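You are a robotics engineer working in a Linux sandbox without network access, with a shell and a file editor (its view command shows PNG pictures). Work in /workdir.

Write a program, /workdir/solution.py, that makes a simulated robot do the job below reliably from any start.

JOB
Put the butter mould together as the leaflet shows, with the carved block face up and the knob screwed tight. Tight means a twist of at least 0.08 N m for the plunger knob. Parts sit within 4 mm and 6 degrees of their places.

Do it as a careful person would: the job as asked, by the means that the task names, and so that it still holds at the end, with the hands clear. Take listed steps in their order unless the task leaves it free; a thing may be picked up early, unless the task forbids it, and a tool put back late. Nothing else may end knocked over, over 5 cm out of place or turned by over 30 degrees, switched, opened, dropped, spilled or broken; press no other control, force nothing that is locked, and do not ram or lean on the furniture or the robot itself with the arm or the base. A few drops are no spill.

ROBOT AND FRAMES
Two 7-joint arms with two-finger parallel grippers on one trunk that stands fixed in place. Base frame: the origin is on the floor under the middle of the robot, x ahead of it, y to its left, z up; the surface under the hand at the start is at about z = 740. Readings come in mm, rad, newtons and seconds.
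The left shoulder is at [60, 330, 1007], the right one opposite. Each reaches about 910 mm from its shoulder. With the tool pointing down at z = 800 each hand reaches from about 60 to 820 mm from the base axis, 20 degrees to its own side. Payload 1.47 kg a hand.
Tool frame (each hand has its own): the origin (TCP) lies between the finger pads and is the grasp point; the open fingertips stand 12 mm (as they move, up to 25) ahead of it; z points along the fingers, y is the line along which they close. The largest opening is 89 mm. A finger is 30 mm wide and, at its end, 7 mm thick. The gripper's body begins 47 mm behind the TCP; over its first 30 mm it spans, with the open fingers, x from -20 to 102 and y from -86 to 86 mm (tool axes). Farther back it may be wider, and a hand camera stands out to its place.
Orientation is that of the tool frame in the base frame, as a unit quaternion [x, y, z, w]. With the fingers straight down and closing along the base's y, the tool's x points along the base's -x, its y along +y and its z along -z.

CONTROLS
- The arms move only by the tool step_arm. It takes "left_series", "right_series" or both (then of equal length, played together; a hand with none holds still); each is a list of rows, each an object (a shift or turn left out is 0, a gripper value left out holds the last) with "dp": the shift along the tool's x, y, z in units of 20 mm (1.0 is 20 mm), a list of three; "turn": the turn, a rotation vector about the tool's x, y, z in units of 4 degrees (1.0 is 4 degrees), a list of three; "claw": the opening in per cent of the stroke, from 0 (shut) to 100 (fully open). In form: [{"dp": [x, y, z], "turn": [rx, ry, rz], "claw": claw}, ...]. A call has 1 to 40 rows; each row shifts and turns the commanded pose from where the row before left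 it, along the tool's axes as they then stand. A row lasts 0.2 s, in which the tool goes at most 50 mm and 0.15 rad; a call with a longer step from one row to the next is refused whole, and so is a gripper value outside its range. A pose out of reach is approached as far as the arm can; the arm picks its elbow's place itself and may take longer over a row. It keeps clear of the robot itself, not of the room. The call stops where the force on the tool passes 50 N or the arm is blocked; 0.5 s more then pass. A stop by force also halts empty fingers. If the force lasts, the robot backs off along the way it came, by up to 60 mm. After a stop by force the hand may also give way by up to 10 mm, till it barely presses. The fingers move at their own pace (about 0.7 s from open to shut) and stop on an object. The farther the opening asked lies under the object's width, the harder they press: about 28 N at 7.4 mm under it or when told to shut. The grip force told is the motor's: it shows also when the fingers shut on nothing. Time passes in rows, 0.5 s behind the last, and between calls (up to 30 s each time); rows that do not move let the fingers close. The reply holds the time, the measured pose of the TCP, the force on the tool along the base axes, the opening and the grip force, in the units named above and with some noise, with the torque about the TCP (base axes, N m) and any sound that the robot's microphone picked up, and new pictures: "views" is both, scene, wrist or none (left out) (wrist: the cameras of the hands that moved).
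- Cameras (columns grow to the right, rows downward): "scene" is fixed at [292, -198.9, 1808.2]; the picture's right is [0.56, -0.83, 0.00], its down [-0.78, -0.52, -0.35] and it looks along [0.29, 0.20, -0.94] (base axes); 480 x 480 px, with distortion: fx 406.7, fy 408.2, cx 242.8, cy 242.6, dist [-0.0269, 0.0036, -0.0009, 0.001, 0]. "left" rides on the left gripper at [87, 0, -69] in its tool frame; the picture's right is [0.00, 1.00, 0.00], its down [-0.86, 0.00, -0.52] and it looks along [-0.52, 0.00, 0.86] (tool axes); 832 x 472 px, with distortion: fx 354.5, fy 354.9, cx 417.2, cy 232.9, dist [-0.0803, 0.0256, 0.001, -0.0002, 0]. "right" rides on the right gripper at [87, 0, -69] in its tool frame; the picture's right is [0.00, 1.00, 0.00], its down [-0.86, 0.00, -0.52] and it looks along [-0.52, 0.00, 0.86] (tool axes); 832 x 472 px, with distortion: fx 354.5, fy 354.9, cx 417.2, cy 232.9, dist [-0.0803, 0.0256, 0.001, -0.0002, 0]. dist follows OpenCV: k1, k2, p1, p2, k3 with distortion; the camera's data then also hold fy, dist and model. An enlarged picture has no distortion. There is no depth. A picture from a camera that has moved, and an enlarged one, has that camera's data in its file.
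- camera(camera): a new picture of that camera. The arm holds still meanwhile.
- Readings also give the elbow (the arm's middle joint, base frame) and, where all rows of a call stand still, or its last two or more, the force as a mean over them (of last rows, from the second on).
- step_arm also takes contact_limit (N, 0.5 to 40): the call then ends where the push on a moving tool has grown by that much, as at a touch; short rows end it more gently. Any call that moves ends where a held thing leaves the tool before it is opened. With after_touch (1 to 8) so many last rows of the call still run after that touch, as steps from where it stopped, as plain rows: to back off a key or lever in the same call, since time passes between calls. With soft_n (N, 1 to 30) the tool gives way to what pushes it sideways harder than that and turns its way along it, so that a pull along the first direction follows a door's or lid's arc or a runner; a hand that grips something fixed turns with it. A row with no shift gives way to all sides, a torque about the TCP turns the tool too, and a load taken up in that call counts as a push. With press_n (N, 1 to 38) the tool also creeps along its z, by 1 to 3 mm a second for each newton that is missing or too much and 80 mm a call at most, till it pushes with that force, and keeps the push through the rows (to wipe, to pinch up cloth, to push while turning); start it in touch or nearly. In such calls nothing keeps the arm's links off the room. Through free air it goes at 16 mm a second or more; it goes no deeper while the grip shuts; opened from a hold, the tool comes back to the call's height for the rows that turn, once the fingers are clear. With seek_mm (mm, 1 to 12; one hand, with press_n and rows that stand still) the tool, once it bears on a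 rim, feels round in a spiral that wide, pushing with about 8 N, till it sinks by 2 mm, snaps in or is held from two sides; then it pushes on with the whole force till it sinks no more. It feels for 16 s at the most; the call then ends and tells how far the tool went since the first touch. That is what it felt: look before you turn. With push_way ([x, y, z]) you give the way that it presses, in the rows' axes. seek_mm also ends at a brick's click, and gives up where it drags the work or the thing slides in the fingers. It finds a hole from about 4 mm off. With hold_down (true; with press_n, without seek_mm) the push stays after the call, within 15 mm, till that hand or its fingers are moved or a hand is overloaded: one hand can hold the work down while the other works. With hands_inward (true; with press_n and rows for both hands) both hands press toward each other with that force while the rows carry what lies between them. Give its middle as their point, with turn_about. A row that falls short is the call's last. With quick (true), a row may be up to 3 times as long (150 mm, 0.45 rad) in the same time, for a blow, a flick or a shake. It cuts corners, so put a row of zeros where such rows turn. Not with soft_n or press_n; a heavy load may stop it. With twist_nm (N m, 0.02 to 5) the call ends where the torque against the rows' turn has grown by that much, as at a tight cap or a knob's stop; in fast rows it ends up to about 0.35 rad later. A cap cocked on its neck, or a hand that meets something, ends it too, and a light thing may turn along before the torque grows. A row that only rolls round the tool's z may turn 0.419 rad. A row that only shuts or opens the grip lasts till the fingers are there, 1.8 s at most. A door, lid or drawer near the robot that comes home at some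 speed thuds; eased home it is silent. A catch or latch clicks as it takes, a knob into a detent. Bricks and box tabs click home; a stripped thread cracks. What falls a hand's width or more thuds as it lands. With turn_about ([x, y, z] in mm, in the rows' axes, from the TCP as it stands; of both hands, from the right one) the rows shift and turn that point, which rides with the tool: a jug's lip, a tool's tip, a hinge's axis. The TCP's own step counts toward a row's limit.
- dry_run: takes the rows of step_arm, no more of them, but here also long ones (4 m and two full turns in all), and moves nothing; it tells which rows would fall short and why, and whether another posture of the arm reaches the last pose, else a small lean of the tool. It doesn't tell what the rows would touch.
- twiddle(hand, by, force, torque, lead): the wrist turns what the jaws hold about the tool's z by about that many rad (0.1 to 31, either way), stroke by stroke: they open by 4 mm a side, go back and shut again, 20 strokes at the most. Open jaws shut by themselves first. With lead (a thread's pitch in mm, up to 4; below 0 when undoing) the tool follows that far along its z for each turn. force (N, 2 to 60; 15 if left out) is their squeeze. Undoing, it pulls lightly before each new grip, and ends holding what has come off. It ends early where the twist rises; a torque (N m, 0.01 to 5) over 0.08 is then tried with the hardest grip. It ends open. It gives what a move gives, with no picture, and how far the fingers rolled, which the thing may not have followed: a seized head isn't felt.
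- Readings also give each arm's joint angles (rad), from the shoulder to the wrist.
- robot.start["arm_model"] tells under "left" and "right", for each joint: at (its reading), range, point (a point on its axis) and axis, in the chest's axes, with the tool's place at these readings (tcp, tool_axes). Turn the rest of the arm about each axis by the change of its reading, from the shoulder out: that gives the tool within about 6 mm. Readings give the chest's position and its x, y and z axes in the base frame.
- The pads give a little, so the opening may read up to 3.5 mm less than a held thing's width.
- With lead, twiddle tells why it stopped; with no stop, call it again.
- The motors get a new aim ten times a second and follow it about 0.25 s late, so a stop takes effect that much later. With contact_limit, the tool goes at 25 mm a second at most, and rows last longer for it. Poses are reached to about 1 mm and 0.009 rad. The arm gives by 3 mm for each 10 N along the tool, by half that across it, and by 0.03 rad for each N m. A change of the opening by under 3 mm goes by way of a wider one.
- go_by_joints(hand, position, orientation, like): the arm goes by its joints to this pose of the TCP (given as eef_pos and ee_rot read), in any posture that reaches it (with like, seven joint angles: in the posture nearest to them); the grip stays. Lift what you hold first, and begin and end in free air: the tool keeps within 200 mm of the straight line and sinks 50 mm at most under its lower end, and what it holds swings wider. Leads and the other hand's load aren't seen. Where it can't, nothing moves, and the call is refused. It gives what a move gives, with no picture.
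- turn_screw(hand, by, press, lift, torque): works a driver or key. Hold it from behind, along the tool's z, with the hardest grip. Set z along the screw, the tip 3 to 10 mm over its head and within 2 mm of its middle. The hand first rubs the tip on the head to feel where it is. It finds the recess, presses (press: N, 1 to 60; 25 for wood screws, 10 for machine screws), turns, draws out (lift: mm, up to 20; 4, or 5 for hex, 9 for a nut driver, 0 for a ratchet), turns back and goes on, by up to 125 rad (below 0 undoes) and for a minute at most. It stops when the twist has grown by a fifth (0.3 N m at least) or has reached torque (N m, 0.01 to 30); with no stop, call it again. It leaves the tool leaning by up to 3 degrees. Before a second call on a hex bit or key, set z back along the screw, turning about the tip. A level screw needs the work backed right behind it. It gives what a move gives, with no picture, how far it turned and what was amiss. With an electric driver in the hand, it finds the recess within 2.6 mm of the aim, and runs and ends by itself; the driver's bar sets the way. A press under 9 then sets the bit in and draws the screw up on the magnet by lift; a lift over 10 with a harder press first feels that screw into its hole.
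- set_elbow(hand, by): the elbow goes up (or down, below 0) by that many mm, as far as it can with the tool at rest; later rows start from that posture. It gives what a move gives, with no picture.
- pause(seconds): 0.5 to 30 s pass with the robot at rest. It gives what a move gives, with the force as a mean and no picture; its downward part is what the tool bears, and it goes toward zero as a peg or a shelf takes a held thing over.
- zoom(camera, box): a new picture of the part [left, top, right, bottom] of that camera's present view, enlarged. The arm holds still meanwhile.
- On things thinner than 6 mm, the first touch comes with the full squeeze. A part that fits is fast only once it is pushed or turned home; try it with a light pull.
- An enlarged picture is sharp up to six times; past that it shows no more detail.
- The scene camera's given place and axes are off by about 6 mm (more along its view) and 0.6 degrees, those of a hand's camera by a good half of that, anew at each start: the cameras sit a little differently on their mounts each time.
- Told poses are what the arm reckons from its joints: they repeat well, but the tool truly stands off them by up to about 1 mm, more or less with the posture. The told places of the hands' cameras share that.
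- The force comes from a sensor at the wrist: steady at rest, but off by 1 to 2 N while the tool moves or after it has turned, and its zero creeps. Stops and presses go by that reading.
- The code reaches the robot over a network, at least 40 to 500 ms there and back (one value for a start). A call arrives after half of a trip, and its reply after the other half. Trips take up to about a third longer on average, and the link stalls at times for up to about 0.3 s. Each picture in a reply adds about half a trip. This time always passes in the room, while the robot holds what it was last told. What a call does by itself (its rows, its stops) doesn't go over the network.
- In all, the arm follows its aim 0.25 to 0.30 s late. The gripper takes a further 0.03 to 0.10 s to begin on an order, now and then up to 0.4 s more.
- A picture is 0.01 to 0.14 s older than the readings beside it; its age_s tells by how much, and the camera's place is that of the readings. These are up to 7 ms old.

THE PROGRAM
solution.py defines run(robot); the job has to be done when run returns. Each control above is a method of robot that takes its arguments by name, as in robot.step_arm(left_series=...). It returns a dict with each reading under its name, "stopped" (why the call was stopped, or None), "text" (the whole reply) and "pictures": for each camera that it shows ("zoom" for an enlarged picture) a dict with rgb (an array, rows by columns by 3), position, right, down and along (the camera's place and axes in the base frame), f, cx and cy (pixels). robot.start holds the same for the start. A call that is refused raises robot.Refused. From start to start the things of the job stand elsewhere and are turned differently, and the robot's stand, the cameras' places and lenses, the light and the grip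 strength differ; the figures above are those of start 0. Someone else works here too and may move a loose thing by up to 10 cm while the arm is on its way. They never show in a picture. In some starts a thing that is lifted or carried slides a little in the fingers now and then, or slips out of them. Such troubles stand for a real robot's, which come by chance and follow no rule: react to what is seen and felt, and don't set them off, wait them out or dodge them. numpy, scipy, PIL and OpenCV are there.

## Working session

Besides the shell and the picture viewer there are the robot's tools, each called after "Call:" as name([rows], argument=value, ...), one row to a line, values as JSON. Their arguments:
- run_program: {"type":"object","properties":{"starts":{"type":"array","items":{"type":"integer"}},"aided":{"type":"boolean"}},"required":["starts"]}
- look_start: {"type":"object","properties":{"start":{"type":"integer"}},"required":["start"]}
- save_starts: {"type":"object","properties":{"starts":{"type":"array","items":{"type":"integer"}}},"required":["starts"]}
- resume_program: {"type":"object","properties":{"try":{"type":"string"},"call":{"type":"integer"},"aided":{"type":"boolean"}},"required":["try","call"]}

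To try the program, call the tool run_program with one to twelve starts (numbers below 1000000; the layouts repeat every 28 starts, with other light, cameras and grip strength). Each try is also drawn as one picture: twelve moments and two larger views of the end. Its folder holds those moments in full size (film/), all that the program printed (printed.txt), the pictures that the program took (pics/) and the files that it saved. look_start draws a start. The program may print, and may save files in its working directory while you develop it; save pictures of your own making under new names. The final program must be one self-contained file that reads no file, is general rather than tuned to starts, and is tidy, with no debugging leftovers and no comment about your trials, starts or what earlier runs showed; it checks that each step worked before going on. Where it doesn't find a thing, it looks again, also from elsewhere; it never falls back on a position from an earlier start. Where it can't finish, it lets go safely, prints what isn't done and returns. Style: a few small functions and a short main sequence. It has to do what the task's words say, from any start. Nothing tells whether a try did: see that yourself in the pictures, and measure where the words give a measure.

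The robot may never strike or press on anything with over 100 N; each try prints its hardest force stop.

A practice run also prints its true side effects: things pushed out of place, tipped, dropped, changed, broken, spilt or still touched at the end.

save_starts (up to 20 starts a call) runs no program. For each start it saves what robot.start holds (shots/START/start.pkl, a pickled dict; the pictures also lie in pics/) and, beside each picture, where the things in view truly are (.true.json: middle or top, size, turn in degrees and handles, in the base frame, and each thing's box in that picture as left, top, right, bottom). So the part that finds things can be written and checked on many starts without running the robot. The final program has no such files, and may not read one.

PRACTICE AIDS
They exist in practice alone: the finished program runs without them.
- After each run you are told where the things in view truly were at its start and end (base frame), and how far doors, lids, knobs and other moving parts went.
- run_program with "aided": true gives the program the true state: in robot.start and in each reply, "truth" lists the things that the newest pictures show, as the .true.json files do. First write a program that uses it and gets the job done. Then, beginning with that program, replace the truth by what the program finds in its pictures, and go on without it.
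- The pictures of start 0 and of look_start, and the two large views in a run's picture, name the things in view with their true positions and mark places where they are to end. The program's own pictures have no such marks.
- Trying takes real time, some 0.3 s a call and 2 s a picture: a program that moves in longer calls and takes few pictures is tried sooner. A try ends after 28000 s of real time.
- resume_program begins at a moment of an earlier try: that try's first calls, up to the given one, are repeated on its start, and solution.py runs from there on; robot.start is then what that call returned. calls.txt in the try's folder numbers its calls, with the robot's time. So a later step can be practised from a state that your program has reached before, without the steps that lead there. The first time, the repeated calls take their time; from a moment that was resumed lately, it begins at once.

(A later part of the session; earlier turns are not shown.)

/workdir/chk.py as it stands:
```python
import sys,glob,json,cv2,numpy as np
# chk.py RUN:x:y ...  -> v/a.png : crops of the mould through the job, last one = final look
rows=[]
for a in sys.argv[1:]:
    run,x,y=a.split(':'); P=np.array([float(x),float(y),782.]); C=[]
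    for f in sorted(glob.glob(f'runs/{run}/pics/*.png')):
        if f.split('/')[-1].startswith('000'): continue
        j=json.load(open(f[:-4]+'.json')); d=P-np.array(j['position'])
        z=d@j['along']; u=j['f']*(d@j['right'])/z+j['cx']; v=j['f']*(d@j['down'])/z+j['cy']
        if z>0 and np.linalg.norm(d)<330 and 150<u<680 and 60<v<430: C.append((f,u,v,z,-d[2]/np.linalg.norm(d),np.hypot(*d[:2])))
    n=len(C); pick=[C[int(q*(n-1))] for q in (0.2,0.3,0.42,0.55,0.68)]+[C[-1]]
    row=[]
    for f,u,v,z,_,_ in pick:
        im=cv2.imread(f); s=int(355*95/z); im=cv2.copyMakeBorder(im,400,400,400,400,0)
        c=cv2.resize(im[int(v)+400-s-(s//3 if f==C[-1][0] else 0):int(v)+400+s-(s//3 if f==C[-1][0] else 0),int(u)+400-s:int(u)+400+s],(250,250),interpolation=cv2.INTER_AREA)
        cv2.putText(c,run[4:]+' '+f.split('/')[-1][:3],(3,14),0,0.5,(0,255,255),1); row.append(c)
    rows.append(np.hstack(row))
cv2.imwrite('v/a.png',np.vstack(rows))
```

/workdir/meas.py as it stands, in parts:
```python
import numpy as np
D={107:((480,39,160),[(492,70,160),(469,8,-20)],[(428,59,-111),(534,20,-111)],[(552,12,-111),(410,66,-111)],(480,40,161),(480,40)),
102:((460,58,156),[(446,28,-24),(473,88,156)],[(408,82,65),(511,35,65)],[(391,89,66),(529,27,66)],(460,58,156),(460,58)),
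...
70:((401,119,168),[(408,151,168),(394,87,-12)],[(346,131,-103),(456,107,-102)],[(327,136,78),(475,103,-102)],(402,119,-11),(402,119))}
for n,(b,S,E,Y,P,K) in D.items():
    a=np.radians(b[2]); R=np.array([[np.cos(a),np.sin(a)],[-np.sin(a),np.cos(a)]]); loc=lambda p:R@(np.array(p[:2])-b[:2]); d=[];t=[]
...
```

Call:
run_program(starts=[71,72,73,75,76,77,80,81,83,84,106,110])

```text
start 71: the program ran to its end; ended at 639 s after 256 calls; force stops 0; side effects: none; picture: runs/043_start71/film.png
truly, at the start (base frame, mm): mould base middle [505.0, 207.0, 755.0], turned 107.0 degrees; carved block middle [711.0, -30.0, 748.0], turned 118.0 degrees; long side middle [689.0, 433.0, 776.0], turned 79.0 degrees; end piece middle [591.0, 452.0, 778.0], turned -101.0 degrees; mould yoke middle [592.0, -101.0, 769.0], turned -171.0 degrees; long side middle [738.0, 423.0, 776.0], turned 79.0 degrees; end piece middle [640.0, 442.0, 778.0], turned -101.0 degrees; mould yoke middle [588.0, -184.0, 769.0], turned 81.0 degrees; butter plunger middle [765.0, 200.0, 779.0], turned -74.0 degrees; plunger knob middle [438.0, -3.0, 759.0], turned 146.0 degrees; drying rest middle [664.0, 437.0, 752.0], turned -101.0 degrees
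truly, at the end (base frame, mm): mould base middle [400.0, 122.0, 755.0], turned 166.0 degrees; long side middle [391.0, 90.0, 792.0], turned -14.0 degrees; end piece middle [345.0, 135.0, 802.0], turned 76.0 degrees; mould yoke middle [473.0, 103.0, 822.0], turned -104.0 degrees; long side middle [407.0, 154.0, 792.0], turned 166.0 degrees; end piece middle [454.0, 108.0, 802.0], turned 76.0 degrees; mould yoke middle [326.0, 140.0, 822.0], turned 76.0 degrees; butter plunger middle [399.0, 122.0, 821.0], turned -13.0 degrees; plunger knob middle [399.0, 122.0, 869.0], turned -58.0 degrees; drying rest middle [664.0, 437.0, 752.0], turned -101.0 degrees
the yoke slipped out
The mould is together, and the knob is tight.

start 72: the program ran to its end; ended at 603 s after 229 calls; force stops 0; side effects: none; picture: runs/043_start72/film.png
truly, at the start (base frame, mm): mould base middle [612.0, 52.0, 755.0], turned 77.0 degrees; carved block middle [514.0, -294.0, 748.0], turned -84.0 degrees; long side middle [563.0, 321.0, 776.0], turned 83.0 degrees; end piece middle [463.0, 333.0, 778.0], turned -97.0 degrees; mould yoke middle [504.0, -172.0, 769.0], turned -63.0 degrees; long side middle [612.0, 315.0, 776.0], turned 83.0 degrees; end piece middle [513.0, 327.0, 778.0], turned -97.0 degrees; mould yoke middle [723.0, -268.0, 769.0], turned -139.0 degrees; butter plunger middle [601.0, -165.0, 779.0], turned -77.0 degrees; plunger knob middle [816.0, -129.0, 759.0], turned 164.0 degrees; drying rest middle [538.0, 324.0, 752.0], turned -97.0 degrees
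truly, at the end (base frame, mm): mould base middle [502.0, 21.0, 755.0], turned 107.0 degrees; long side middle [470.0, 12.0, 792.0], turned -73.0 degrees; end piece middle [485.0, 76.0, 802.0], turned -163.0 degrees; mould yoke middle [480.0, 94.0, 822.0], turned 17.0 degrees; long side middle [533.0, 31.0, 792.0], turned 107.0 degrees; end piece middle [518.0, -32.0, 802.0], turned -163.0 degrees; mould yoke middle [524.0, -51.0, 822.0], turned -163.0 degrees; butter plunger middle [501.0, 22.0, 821.0], turned -72.0 degrees; plunger knob middle [501.0, 22.0, 869.0], turned -99.0 degrees; drying rest middle [537.0, 324.0, 752.0], turned -97.0 degrees
the block is not where it was
The mould is together, and the knob is tight.

start 73: the program ran to its end; ended at 620 s after 231 calls; force stops 0; side effects: none; picture: runs/043_start73/film.png
truly, at the start (base frame, mm): mould base middle [406.0, 176.0, 755.0], turned -78.0 degrees; carved block middle [585.0, 25.0, 748.0], turned -75.0 degrees; long side middle [691.0, 287.0, 776.0], turned 84.0 degrees; end piece middle [591.0, 298.0, 778.0], turned -96.0 degrees; mould yoke middle [557.0, -118.0, 769.0], turned -32.0 degrees; long side middle [741.0, 282.0, 776.0], turned 84.0 degrees; end piece middle [641.0, 293.0, 778.0], turned -96.0 degrees; mould yoke middle [647.0, -291.0, 769.0], turned 117.0 degrees; butter plunger middle [819.0, -185.0, 779.0], turned -113.0 degrees; plunger knob middle [685.0, 59.0, 759.0], turned -9.0 degrees
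truly, at the end (base frame, mm): mould base middle [360.0, 120.0, 755.0], turned -78.0 degrees; long side middle [328.0, 114.0, 792.0], turned -78.0 degrees; end piece middle [349.0, 176.0, 802.0], turned -168.0 degrees; mould yoke middle [376.0, 47.0, 822.0], turned 12.0 degrees; long side middle [392.0, 128.0, 792.0], turned 102.0 degrees; end piece middle [371.0, 66.0, 802.0], turned -168.0 degrees; mould yoke middle [345.0, 196.0, 822.0], turned -168.0 degrees; butter plunger middle [360.0, 121.0, 821.0], turned -77.0 degrees; plunger knob middle [360.0, 121.0, 869.0], turned 66.0 degrees; drying rest middle [666.0, 290.0, 752.0], turned -96.0 degrees
The mould is together, and the knob is tight.

start 75: the program ran to its end; ended at 652 s after 242 calls; force stops 0; side effects: none; picture: runs/043_start75/film.png
truly, at the start (base frame, mm): mould base middle [659.0, 112.0, 755.0], turned -177.0 degrees; carved block middle [515.0, -93.0, 748.0], turned -46.0 degrees; long side middle [639.0, 344.0, 776.0], turned 60.0 degrees; end piece middle [552.0, 394.0, 778.0], turned -120.0 degrees; mould yoke middle [597.0, -258.0, 769.0], turned 19.0 degrees; long side middle [682.0, 319.0, 776.0], turned 60.0 degrees; end piece middle [595.0, 369.0, 778.0], turned -120.0 degrees; mould yoke middle [606.0, -336.0, 769.0], turned 142.0 degrees; butter plunger middle [740.0, -176.0, 779.0], turned 90.0 degrees; plunger knob middle [803.0, -297.0, 759.0], turned 68.0 degrees; drying rest middle [617.0, 356.0, 752.0], turned -120.0 degrees
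truly, at the end (base frame, mm): mould base middle [440.0, 60.0, 755.0], turned -177.0 degrees; long side middle [442.0, 27.0, 792.0], turned 3.0 degrees; end piece middle [384.0, 57.0, 802.0], turned 93.0 degrees; mould yoke middle [364.0, 56.0, 822.0], turned 93.0 degrees; long side middle [439.0, 93.0, 792.0], turned -177.0 degrees; end piece middle [497.0, 63.0, 802.0], turned 93.0 degrees; mould yoke middle [516.0, 64.0, 822.0], turned -87.0 degrees; butter plunger middle [441.0, 60.0, 821.0], turned -175.0 degrees; plunger knob middle [441.0, 60.0, 869.0], turned -134.0 degrees; drying rest middle [617.0, 356.0, 752.0], turned -120.0 degrees
the end piece slipped out
The mould is together, and the knob is tight.

start 76: the program ran to its end; ended at 655 s after 229 calls; force stops 0; side effects: none; picture: runs/043_start76/film.png
truly, at the start (base frame, mm): mould base middle [537.0, -4.0, 755.0], turned 91.0 degrees; carved block middle [598.0, -408.0, 748.0], turned -162.0 degrees; long side middle [650.0, 244.0, 776.0], turned 69.0 degrees; end piece middle [557.0, 280.0, 778.0], turned -111.0 degrees; mould yoke middle [678.0, -213.0, 769.0], turned 127.0 degrees; long side middle [697.0, 226.0, 776.0], turned 69.0 degrees; end piece middle [604.0, 262.0, 778.0], turned -111.0 degrees; mould yoke middle [470.0, -365.0, 769.0], turned 108.0 degrees; butter plunger middle [734.0, 95.0, 779.0], turned -176.0 degrees; plunger knob middle [775.0, -361.0, 759.0], turned 170.0 degrees; drying rest middle [627.0, 253.0, 752.0], turned -111.0 degrees; breakfast bowl middle [930.0, 430.0, 775.0], turned -98.0 degrees
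truly, at the end (base frame, mm): mould base middle [536.0, -4.0, 755.0], turned 91.0 degrees; long side middle [504.0, -5.0, 792.0], turned -89.0 degrees; end piece middle [536.0, 52.0, 802.0], turned -179.0 degrees; mould yoke middle [537.0, -80.0, 822.0], turned -179.0 degrees; long side middle [569.0, -4.0, 792.0], turned 91.0 degrees; end piece middle [537.0, -61.0, 802.0], turned -179.0 degrees; mould yoke middle [536.0, 72.0, 822.0], turned -179.0 degrees; butter plunger middle [536.0, -4.0, 821.0], turned 92.0 degrees; plunger knob middle [536.0, -4.0, 869.0], turned -36.0 degrees; drying rest middle [627.0, 253.0, 752.0], turned -111.0 degrees
the knob is not where it was
the knob is not where it was
The mould is together, and the knob is tight.

start 77: the program ran to its end; ended at 532 s after 206 calls; force stops 0; side effects: none; picture: runs/043_start77/film.png
truly, at the start (base frame, mm): mould base middle [554.0, -7.0, 755.0], turned -78.0 degrees; carved block middle [692.0, -117.0, 748.0], turned 84.0 degrees; long side middle [661.0, 225.0, 776.0], turned 95.0 degrees; end piece middle [562.0, 216.0, 778.0], turned -85.0 degrees; mould yoke middle [683.0, -478.0, 769.0], turned 114.0 degrees; long side middle [711.0, 230.0, 776.0], turned 95.0 degrees; end piece middle [612.0, 221.0, 778.0], turned -85.0 degrees; mould yoke middle [470.0, -275.0, 769.0], turned -111.0 degrees; butter plunger middle [642.0, -342.0, 779.0], turned -27.0 degrees; plunger knob middle [760.0, -343.0, 759.0], turned -12.0 degrees; drying rest middle [637.0, 223.0, 752.0], turned -85.0 degrees
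truly, at the end (base frame, mm): mould base middle [499.0, 20.0, 755.0], turned -78.0 degrees; long side middle [532.0, 27.0, 792.0], turned 102.0 degrees; end piece middle [488.0, 76.0, 802.0], turned 11.0 degrees; mould yoke middle [484.0, 95.0, 822.0], turned -168.0 degrees; long side middle [467.0, 14.0, 792.0], turned -78.0 degrees; end piece middle [510.0, -35.0, 802.0], turned 11.0 degrees; mould yoke middle [515.0, -54.0, 822.0], turned -169.0 degrees; butter plunger middle [499.0, 21.0, 821.0], turned 103.0 degrees; plunger knob middle [499.0, 21.0, 869.0], turned -147.0 degrees; drying rest middle [637.0, 223.0, 752.0], turned -85.0 degrees
The mould is together, and the knob is tight.

start 80: the program ran to its end; ended at 724 s after 281 calls; force stops 0; side effects: none; picture: runs/043_start80/film.png
truly, at the start (base frame, mm): mould base middle [459.0, 242.0, 755.0], turned -169.0 degrees; carved block middle [693.0, 161.0, 748.0], turned -126.0 degrees; long side middle [628.0, 437.0, 776.0], turned 63.0 degrees; end piece middle [538.0, 482.0, 778.0], turned -117.0 degrees; mould yoke middle [717.0, -146.0, 769.0], turned 116.0 degrees; long side middle [672.0, 414.0, 776.0], turned 63.0 degrees; end piece middle [583.0, 459.0, 778.0], turned -117.0 degrees; mould yoke middle [502.0, -145.0, 769.0], turned -85.0 degrees; butter plunger middle [616.0, -27.0, 779.0], turned -42.0 degrees; plunger knob middle [564.0, -237.0, 759.0], turned -22.0 degrees; drying rest middle [605.0, 448.0, 752.0], turned -117.0 degrees
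truly, at the end (base frame, mm): mould base middle [360.0, 120.0, 755.0], turned -170.0 degrees; long side middle [366.0, 88.0, 792.0], turned 10.0 degrees; end piece middle [304.0, 110.0, 802.0], turned 100.0 degrees; mould yoke middle [435.0, 134.0, 822.0], turned -80.0 degrees; long side middle [354.0, 152.0, 792.0], turned -170.0 degrees; end piece middle [415.0, 131.0, 802.0], turned 100.0 degrees; mould yoke middle [286.0, 106.0, 822.0], turned 100.0 degrees; butter plunger middle [360.0, 120.0, 821.0], turned 12.0 degrees; plunger knob middle [360.0, 120.0, 869.0], turned 114.0 degrees; drying rest middle [605.0, 448.0, 752.0], turned -117.0 degrees
the yoke slipped out
the knob sits askew in the fingers
The mould is together, and the knob is tight.

start 81: the program ran to its end; ended at 571 s after 208 calls; force stops 0; side effects: none; picture: runs/043_start81/film.png
truly, at the start (base frame, mm): mould base middle [508.0, -29.0, 755.0], turned -84.0 degrees; carved block middle [641.0, -242.0, 748.0], turned -47.0 degrees; long side middle [687.0, 225.0, 776.0], turned 85.0 degrees; end piece middle [588.0, 234.0, 778.0], turned -95.0 degrees; mould yoke middle [635.0, -408.0, 769.0], turned 2.0 degrees; long side middle [737.0, 220.0, 776.0], turned 85.0 degrees; end piece middle [638.0, 229.0, 778.0], turned -95.0 degrees; mould yoke middle [746.0, -283.0, 769.0], turned 58.0 degrees; butter plunger middle [492.0, -296.0, 779.0], turned -119.0 degrees; plunger knob middle [668.0, -10.0, 759.0], turned -178.0 degrees
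truly, at the end (base frame, mm): mould base middle [508.0, -29.0, 755.0], turned -84.0 degrees; carved block middle [508.0, -29.0, 774.0], turned 96.0 degrees; long side middle [541.0, -25.0, 792.0], turned 96.0 degrees; end piece middle [502.0, 28.0, 802.0], turned 6.0 degrees; mould yoke middle [500.0, 47.0, 822.0], turned 6.0 degrees; long side middle [475.0, -32.0, 792.0], turned -84.0 degrees; end piece middle [514.0, -84.0, 802.0], turned 6.0 degrees; mould yoke middle [516.0, -104.0, 822.0], turned -174.0 degrees; butter plunger middle [508.0, -29.0, 821.0], turned -82.0 degrees; plunger knob middle [508.0, -29.0, 869.0], turned -61.0 degrees; drying rest middle [662.0, 227.0, 752.0], turned -95.0 degrees
the yoke slipped out
The mould is together, and the knob is tight.

start 83: the program ran to its end; ended at 538 s after 216 calls; force stops 0; side effects: none; picture: runs/043_start83/film.png
truly, at the start (base frame, mm): mould base middle [535.0, -6.0, 755.0], turned 146.0 degrees; carved block middle [496.0, -393.0, 748.0], turned 112.0 degrees; long side middle [702.0, 219.0, 776.0], turned 88.0 degrees; end piece middle [602.0, 222.0, 778.0], turned -92.0 degrees; mould yoke middle [609.0, -200.0, 769.0], turned 99.0 degrees; long side middle [752.0, 218.0, 776.0], turned 88.0 degrees; end piece middle [652.0, 220.0, 778.0], turned -92.0 degrees; mould yoke middle [735.0, -432.0, 769.0], turned -158.0 degrees; butter plunger middle [745.0, -233.0, 779.0], turned 121.0 degrees; plunger knob middle [548.0, -250.0, 759.0], turned -142.0 degrees
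truly, at the end (base frame, mm): mould base middle [480.0, 20.0, 755.0], turned 146.0 degrees; long side middle [499.0, 47.0, 792.0], turned 145.0 degrees; end piece middle [433.0, 52.0, 802.0], turned -125.0 degrees; mould yoke middle [417.0, 63.0, 822.0], turned 55.0 degrees; long side middle [461.0, -7.0, 792.0], turned -35.0 degrees; end piece middle [526.0, -12.0, 802.0], turned -125.0 degrees; mould yoke middle [542.0, -23.0, 822.0], turned -124.0 degrees; butter plunger middle [479.0, 20.0, 821.0], turned 147.0 degrees; plunger knob middle [479.0, 20.0, 869.0], turned -7.0 degrees; drying rest middle [677.0, 220.0, 752.0], turned -92.0 degrees
the block is not where it was
The mould is together, and the knob is tight.

start 84: the program ran to its end; ended at 817 s after 288 calls; force stops 0; side effects: none; picture: runs/043_start84/film.png
truly, at the start (base frame, mm): mould base middle [442.0, 132.0, 755.0], turned 17.0 degrees; carved block middle [669.0, -183.0, 748.0], turned 4.0 degrees; long side middle [693.0, 319.0, 776.0], turned 88.0 degrees; end piece middle [593.0, 323.0, 778.0], turned -92.0 degrees; mould yoke middle [849.0, -292.0, 769.0], turned 94.0 degrees; long side middle [743.0, 318.0, 776.0], turned 88.0 degrees; end piece middle [643.0, 321.0, 778.0], turned -92.0 degrees; mould yoke middle [749.0, -327.0, 769.0], turned -83.0 degrees; butter plunger middle [723.0, 97.0, 779.0], turned 87.0 degrees; plunger knob middle [340.0, -225.0, 759.0], turned 0.0 degrees
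truly, at the end (base frame, mm): mould base middle [400.0, 80.0, 755.0], turned 17.0 degrees; long side middle [390.0, 112.0, 792.0], turned -163.0 degrees; end piece middle [346.0, 63.0, 802.0], turned 107.0 degrees; mould yoke middle [473.0, 102.0, 822.0], turned 107.0 degrees; long side middle [409.0, 49.0, 792.0], turned 17.0 degrees; end piece middle [454.0, 96.0, 802.0], turned 107.0 degrees; mould yoke middle [327.0, 58.0, 822.0], turned -73.0 degrees; butter plunger middle [399.0, 80.0, 821.0], turned -163.0 degrees; plunger knob middle [399.0, 80.0, 869.0], turned 126.0 degrees; drying rest middle [668.0, 320.0, 752.0], turned -92.0 degrees
the end piece slipped out
the yoke slipped out
The mould is together, and the knob is tight.

start 106: the program ran to its end; ended at 631 s after 258 calls; force stops 0; side effects: none; picture: runs/043_start106/film.png
truly, at the start (base frame, mm): mould base middle [626.0, -9.0, 755.0], turned 61.0 degrees; carved block middle [840.0, 21.0, 748.0], turned -27.0 degrees; long side middle [701.0, 247.0, 776.0], turned 54.0 degrees; end piece middle [620.0, 306.0, 778.0], turned -126.0 degrees; mould yoke middle [454.0, -316.0, 769.0], turned -100.0 degrees; long side middle [741.0, 218.0, 776.0], turned 54.0 degrees; end piece middle [661.0, 277.0, 778.0], turned -126.0 degrees; mould yoke middle [827.0, -326.0, 769.0], turned 7.0 degrees; butter plunger middle [765.0, -422.0, 779.0], turned -31.0 degrees; plunger knob middle [841.0, -122.0, 759.0], turned 18.0 degrees; drying rest middle [681.0, 262.0, 752.0], turned -126.0 degrees
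truly, at the end (base frame, mm): mould base middle [502.0, -19.0, 755.0], turned 75.0 degrees; carved block middle [502.0, -18.0, 774.0], turned 75.0 degrees; long side middle [470.0, -10.0, 792.0], turned -105.0 degrees; end piece middle [516.0, 36.0, 802.0], turned 165.0 degrees; mould yoke middle [521.0, 55.0, 822.0], turned 165.0 degrees; long side middle [534.0, -27.0, 792.0], turned 75.0 degrees; end piece middle [488.0, -73.0, 802.0], turned 165.0 degrees; mould yoke middle [483.0, -92.0, 822.0], turned -15.0 degrees; butter plunger middle [502.0, -18.0, 821.0], turned 77.0 degrees; plunger knob middle [502.0, -18.0, 869.0], turned 132.0 degrees; drying rest middle [681.0, 262.0, 752.0], turned -126.0 degrees
The mould is together, and the knob is tight.

start 110: the program ran to its end; ended at 550 s after 216 calls; force stops 0; side effects: none; picture: runs/043_start110/film.png
truly, at the start (base frame, mm): mould base middle [497.0, -94.0, 755.0], turned -165.0 degrees; carved block middle [562.0, -257.0, 748.0], turned 26.0 degrees; long side middle [647.0, 226.0, 776.0], turned 61.0 degrees; end piece middle [559.0, 275.0, 778.0], turned -119.0 degrees; mould yoke middle [542.0, -387.0, 769.0], turned -23.0 degrees; long side middle [691.0, 202.0, 776.0], turned 61.0 degrees; end piece middle [603.0, 250.0, 778.0], turned -119.0 degrees; mould yoke middle [578.0, -489.0, 769.0], turned -9.0 degrees; butter plunger middle [728.0, -309.0, 779.0], turned 112.0 degrees; plunger knob middle [773.0, -441.0, 759.0], turned 89.0 degrees; drying rest middle [625.0, 238.0, 752.0], turned -119.0 degrees
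truly, at the end (base frame, mm): mould base middle [460.0, -60.0, 755.0], turned -166.0 degrees; carved block middle [460.0, -60.0, 774.0], turned 14.0 degrees; long side middle [468.0, -92.0, 792.0], turned 14.0 degrees; end piece middle [405.0, -74.0, 802.0], turned 104.0 degrees; mould yoke middle [386.0, -79.0, 822.0], turned 104.0 degrees; long side middle [452.0, -29.0, 792.0], turned -166.0 degrees; end piece middle [514.0, -46.0, 802.0], turned 104.0 degrees; mould yoke middle [533.0, -42.0, 822.0], turned 104.0 degrees; butter plunger middle [461.0, -61.0, 821.0], turned -165.0 degrees; plunger knob middle [461.0, -61.0, 869.0], turned -118.0 degrees; drying rest middle [624.0, 239.0, 752.0], turned -119.0 degrees
The mould is together, and the knob is tight.
```

```bash
cd /workdir && python3 - <<'E'
s=open('meas.py').read()
D='''D={71:((400,122,166),[(391,90,-14),(407,154,166)],[(345,135,76),(454,108,76)],[(473,103,-104),(326,140,76)],(399,122,-13),(399,122)),
72:((502,21,107),[(470,12,-73),(533,31,107)],[(485,76,-163),(518,-32,-163)],[(480,94,17),(524,-51,-163)],(501,22,-72),(501,22)),
73:((360,120,-78),[(328,114,-78),(392,128,102)],[(349,176,-168),(371,66,-168)],[(376,47,12),(345,196,-168)],(360,121,-77),(360,121)),
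75:((440,60,-177),[(442,27,3),(439,93,-177)],[(384,57,93),(497,63,93)],[(364,56,93),(516,64,-87)],(441,60,-175),(441,60)),
76:((536,-4,91),[(504,-5,-89),(569,-4,91)],[(536,52,-179),(537,-61,-179)],[(537,-80,-179),(536,72,-179)],(536,-4,92),(536,-4)),
77:((499,20,-78),[(532,27,102),(467,14,-78)],[(488,76,11),(510,-35,11)],[(484,95,-168),(515,-54,-169)],(499,21,103),(499,21)),
80:((360,120,-170),[(366,88,10),(354,152,-170)],[(304,110,100),(415,131,100)],[(435,134,-80),(286,106,100)],(360,120,12),(360,120)),
81:((508,-29,-84),[(541,-25,96),(475,-32,-84)],[(502,28,6),(514,-84,6)],[(500,47,6),(516,-104,-174)],(508,-29,-82),(508,-29)),
83:((480,20,146),[(499,47,145),(461,-7,-35)],[(433,52,-125),(526,-12,-125)],[(417,63,55),(542,-23,-124)],(479,20,147),(479,20)),
84:((400,80,17),[(390,112,-163),(409,49,17)],[(346,63,107),(454,96,107)],[(473,102,107),(327,58,-73)],(399,80,-163),(399,80)),
106:((502,-19,75),[(470,-10,-105),(534,-27,75)],[(516,36,165),(488,-73,165)],[(521,55,165),(483,-92,-15)],(502,-18,77),(502,-18)),
110:((460,-60,-166),[(468,-92,14),(452,-29,-166)],[(405,-74,104),(514,-46,104)],[(386,-79,104),(533,-42,104)],(461,-61,-165),(461,-61))}
'''
exec('import numpy as np\n'+D+s[s.index('for n,(b'):])
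E
python3 chk.py 043_start71:400:122 043_start72:502:21 043_start73:360:120 043_start75:440:60 043_start76:536:-4 043_start77:499:20 && cp v/a.png v/b.png && python3 chk.py 043_start80:360:120 043_start81:508:-29 043_start83:480:20 043_start84:400:80 043_start106:502:-19 043_start110:460:-60 && python3 -c "
import cv2,numpy as np
a,b=cv2.imread('v/b.png'),cv2.imread('v/a.png')
f=lambda x:np.hstack([x[:,250:500],x[:,1000:]])
cv2.imwrite('v/a.png',cv2.resize(np.hstack([f(a),f(b)]),None,fx=.8,fy=.8,interpolation=cv2.INTER_AREA))"; cmp solution.py final_041.py && echo same; grep -h "slipped" runs/04[13]_*/printed.txt | sort | uniq -c; grep -l "slipped" runs/04[13]_*/printed.txt | wc -l; grep -c twiddle runs/04[13]_*/calls.txt | tr '\n' ' '
```

```text
71 1.2 1
72 1.4 1
73 1.7 1
75 1.0 2
76 1.3 1
77 1.2 1
80 1.3 2
81 1.1 2
83 1.2 1
84 1.0 0
106 1.0 2
110 1.4 1
same
      2 the end piece slipped out
      2 the side slipped out
      7 the yoke slipped out
8
runs/041_start102/calls.txt:3 runs/041_start107/calls.txt:3 runs/041_start57/calls.txt:3 runs/041_start58/calls.txt:3 runs/041_start59/calls.txt:3 runs/041_start61/calls.txt:3 runs/041_start62/calls.txt:3 runs/041_start63/calls.txt:3 runs/041_start66/calls.txt:3 runs/041_start67/calls.txt:3 runs/041_start69/calls.txt:3 runs/041_start70/calls.txt:3 runs/043_start106/calls.txt:3 runs/043_start110/calls.txt:3 runs/043_start71/calls.txt:3 runs/043_start72/calls.txt:3 runs/043_start73/calls.txt:3 runs/043_start75/calls.txt:3 runs/043_start76/calls.txt:3 runs/043_start77/calls.txt:3 runs/043_start80/calls.txt:3 runs/043_start81/calls.txt:3 runs/043_start83/calls.txt:3 runs/043_start84/calls.txt:3 
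```

View /workdir/v/a.png

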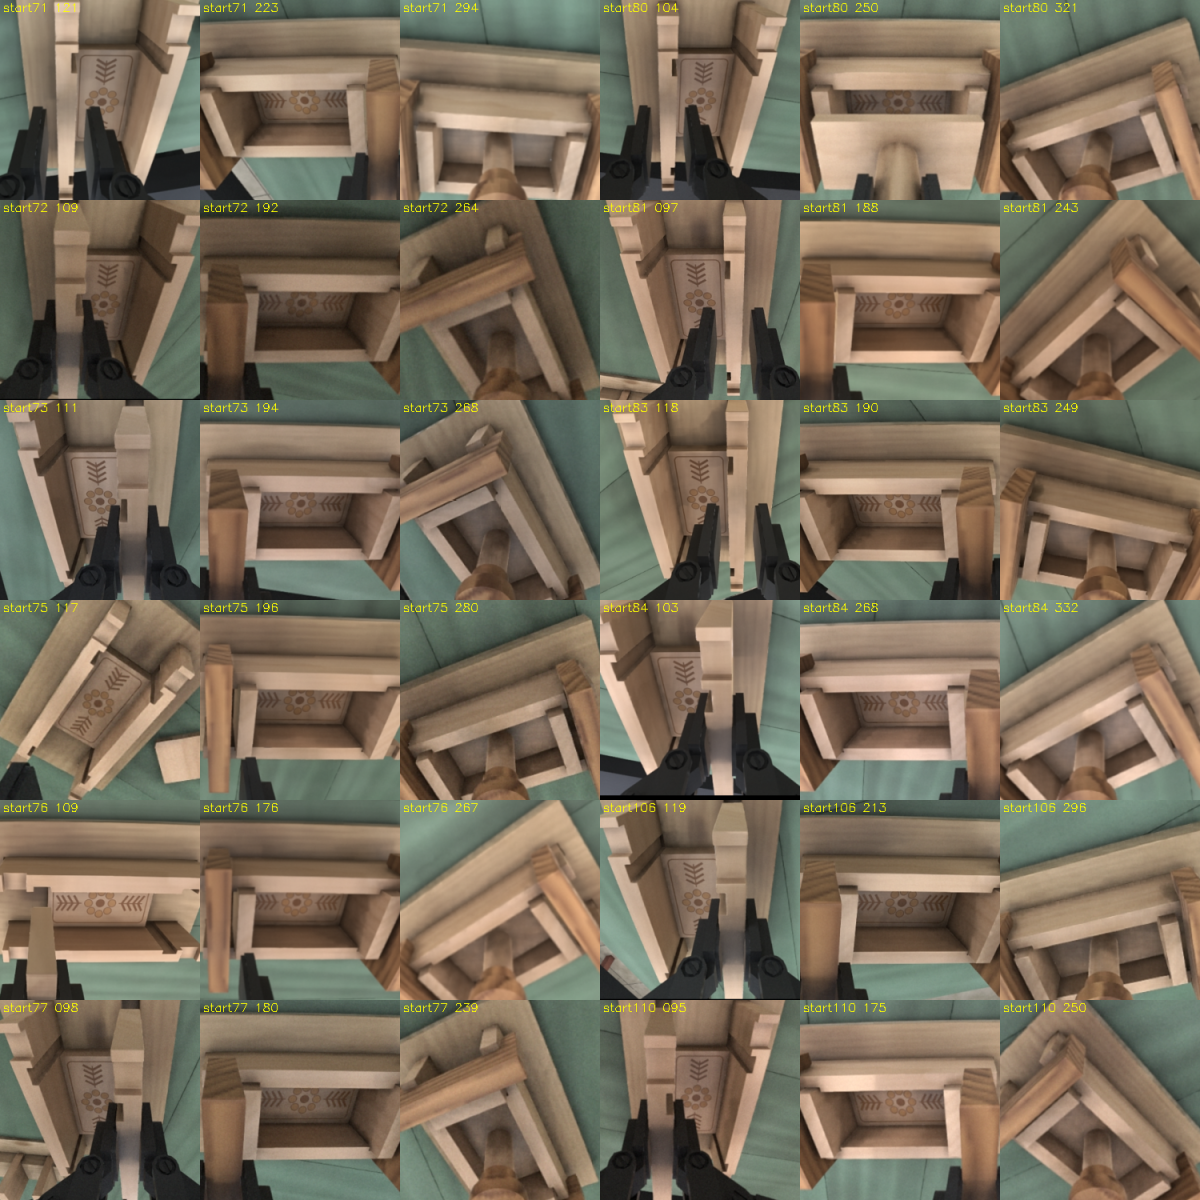

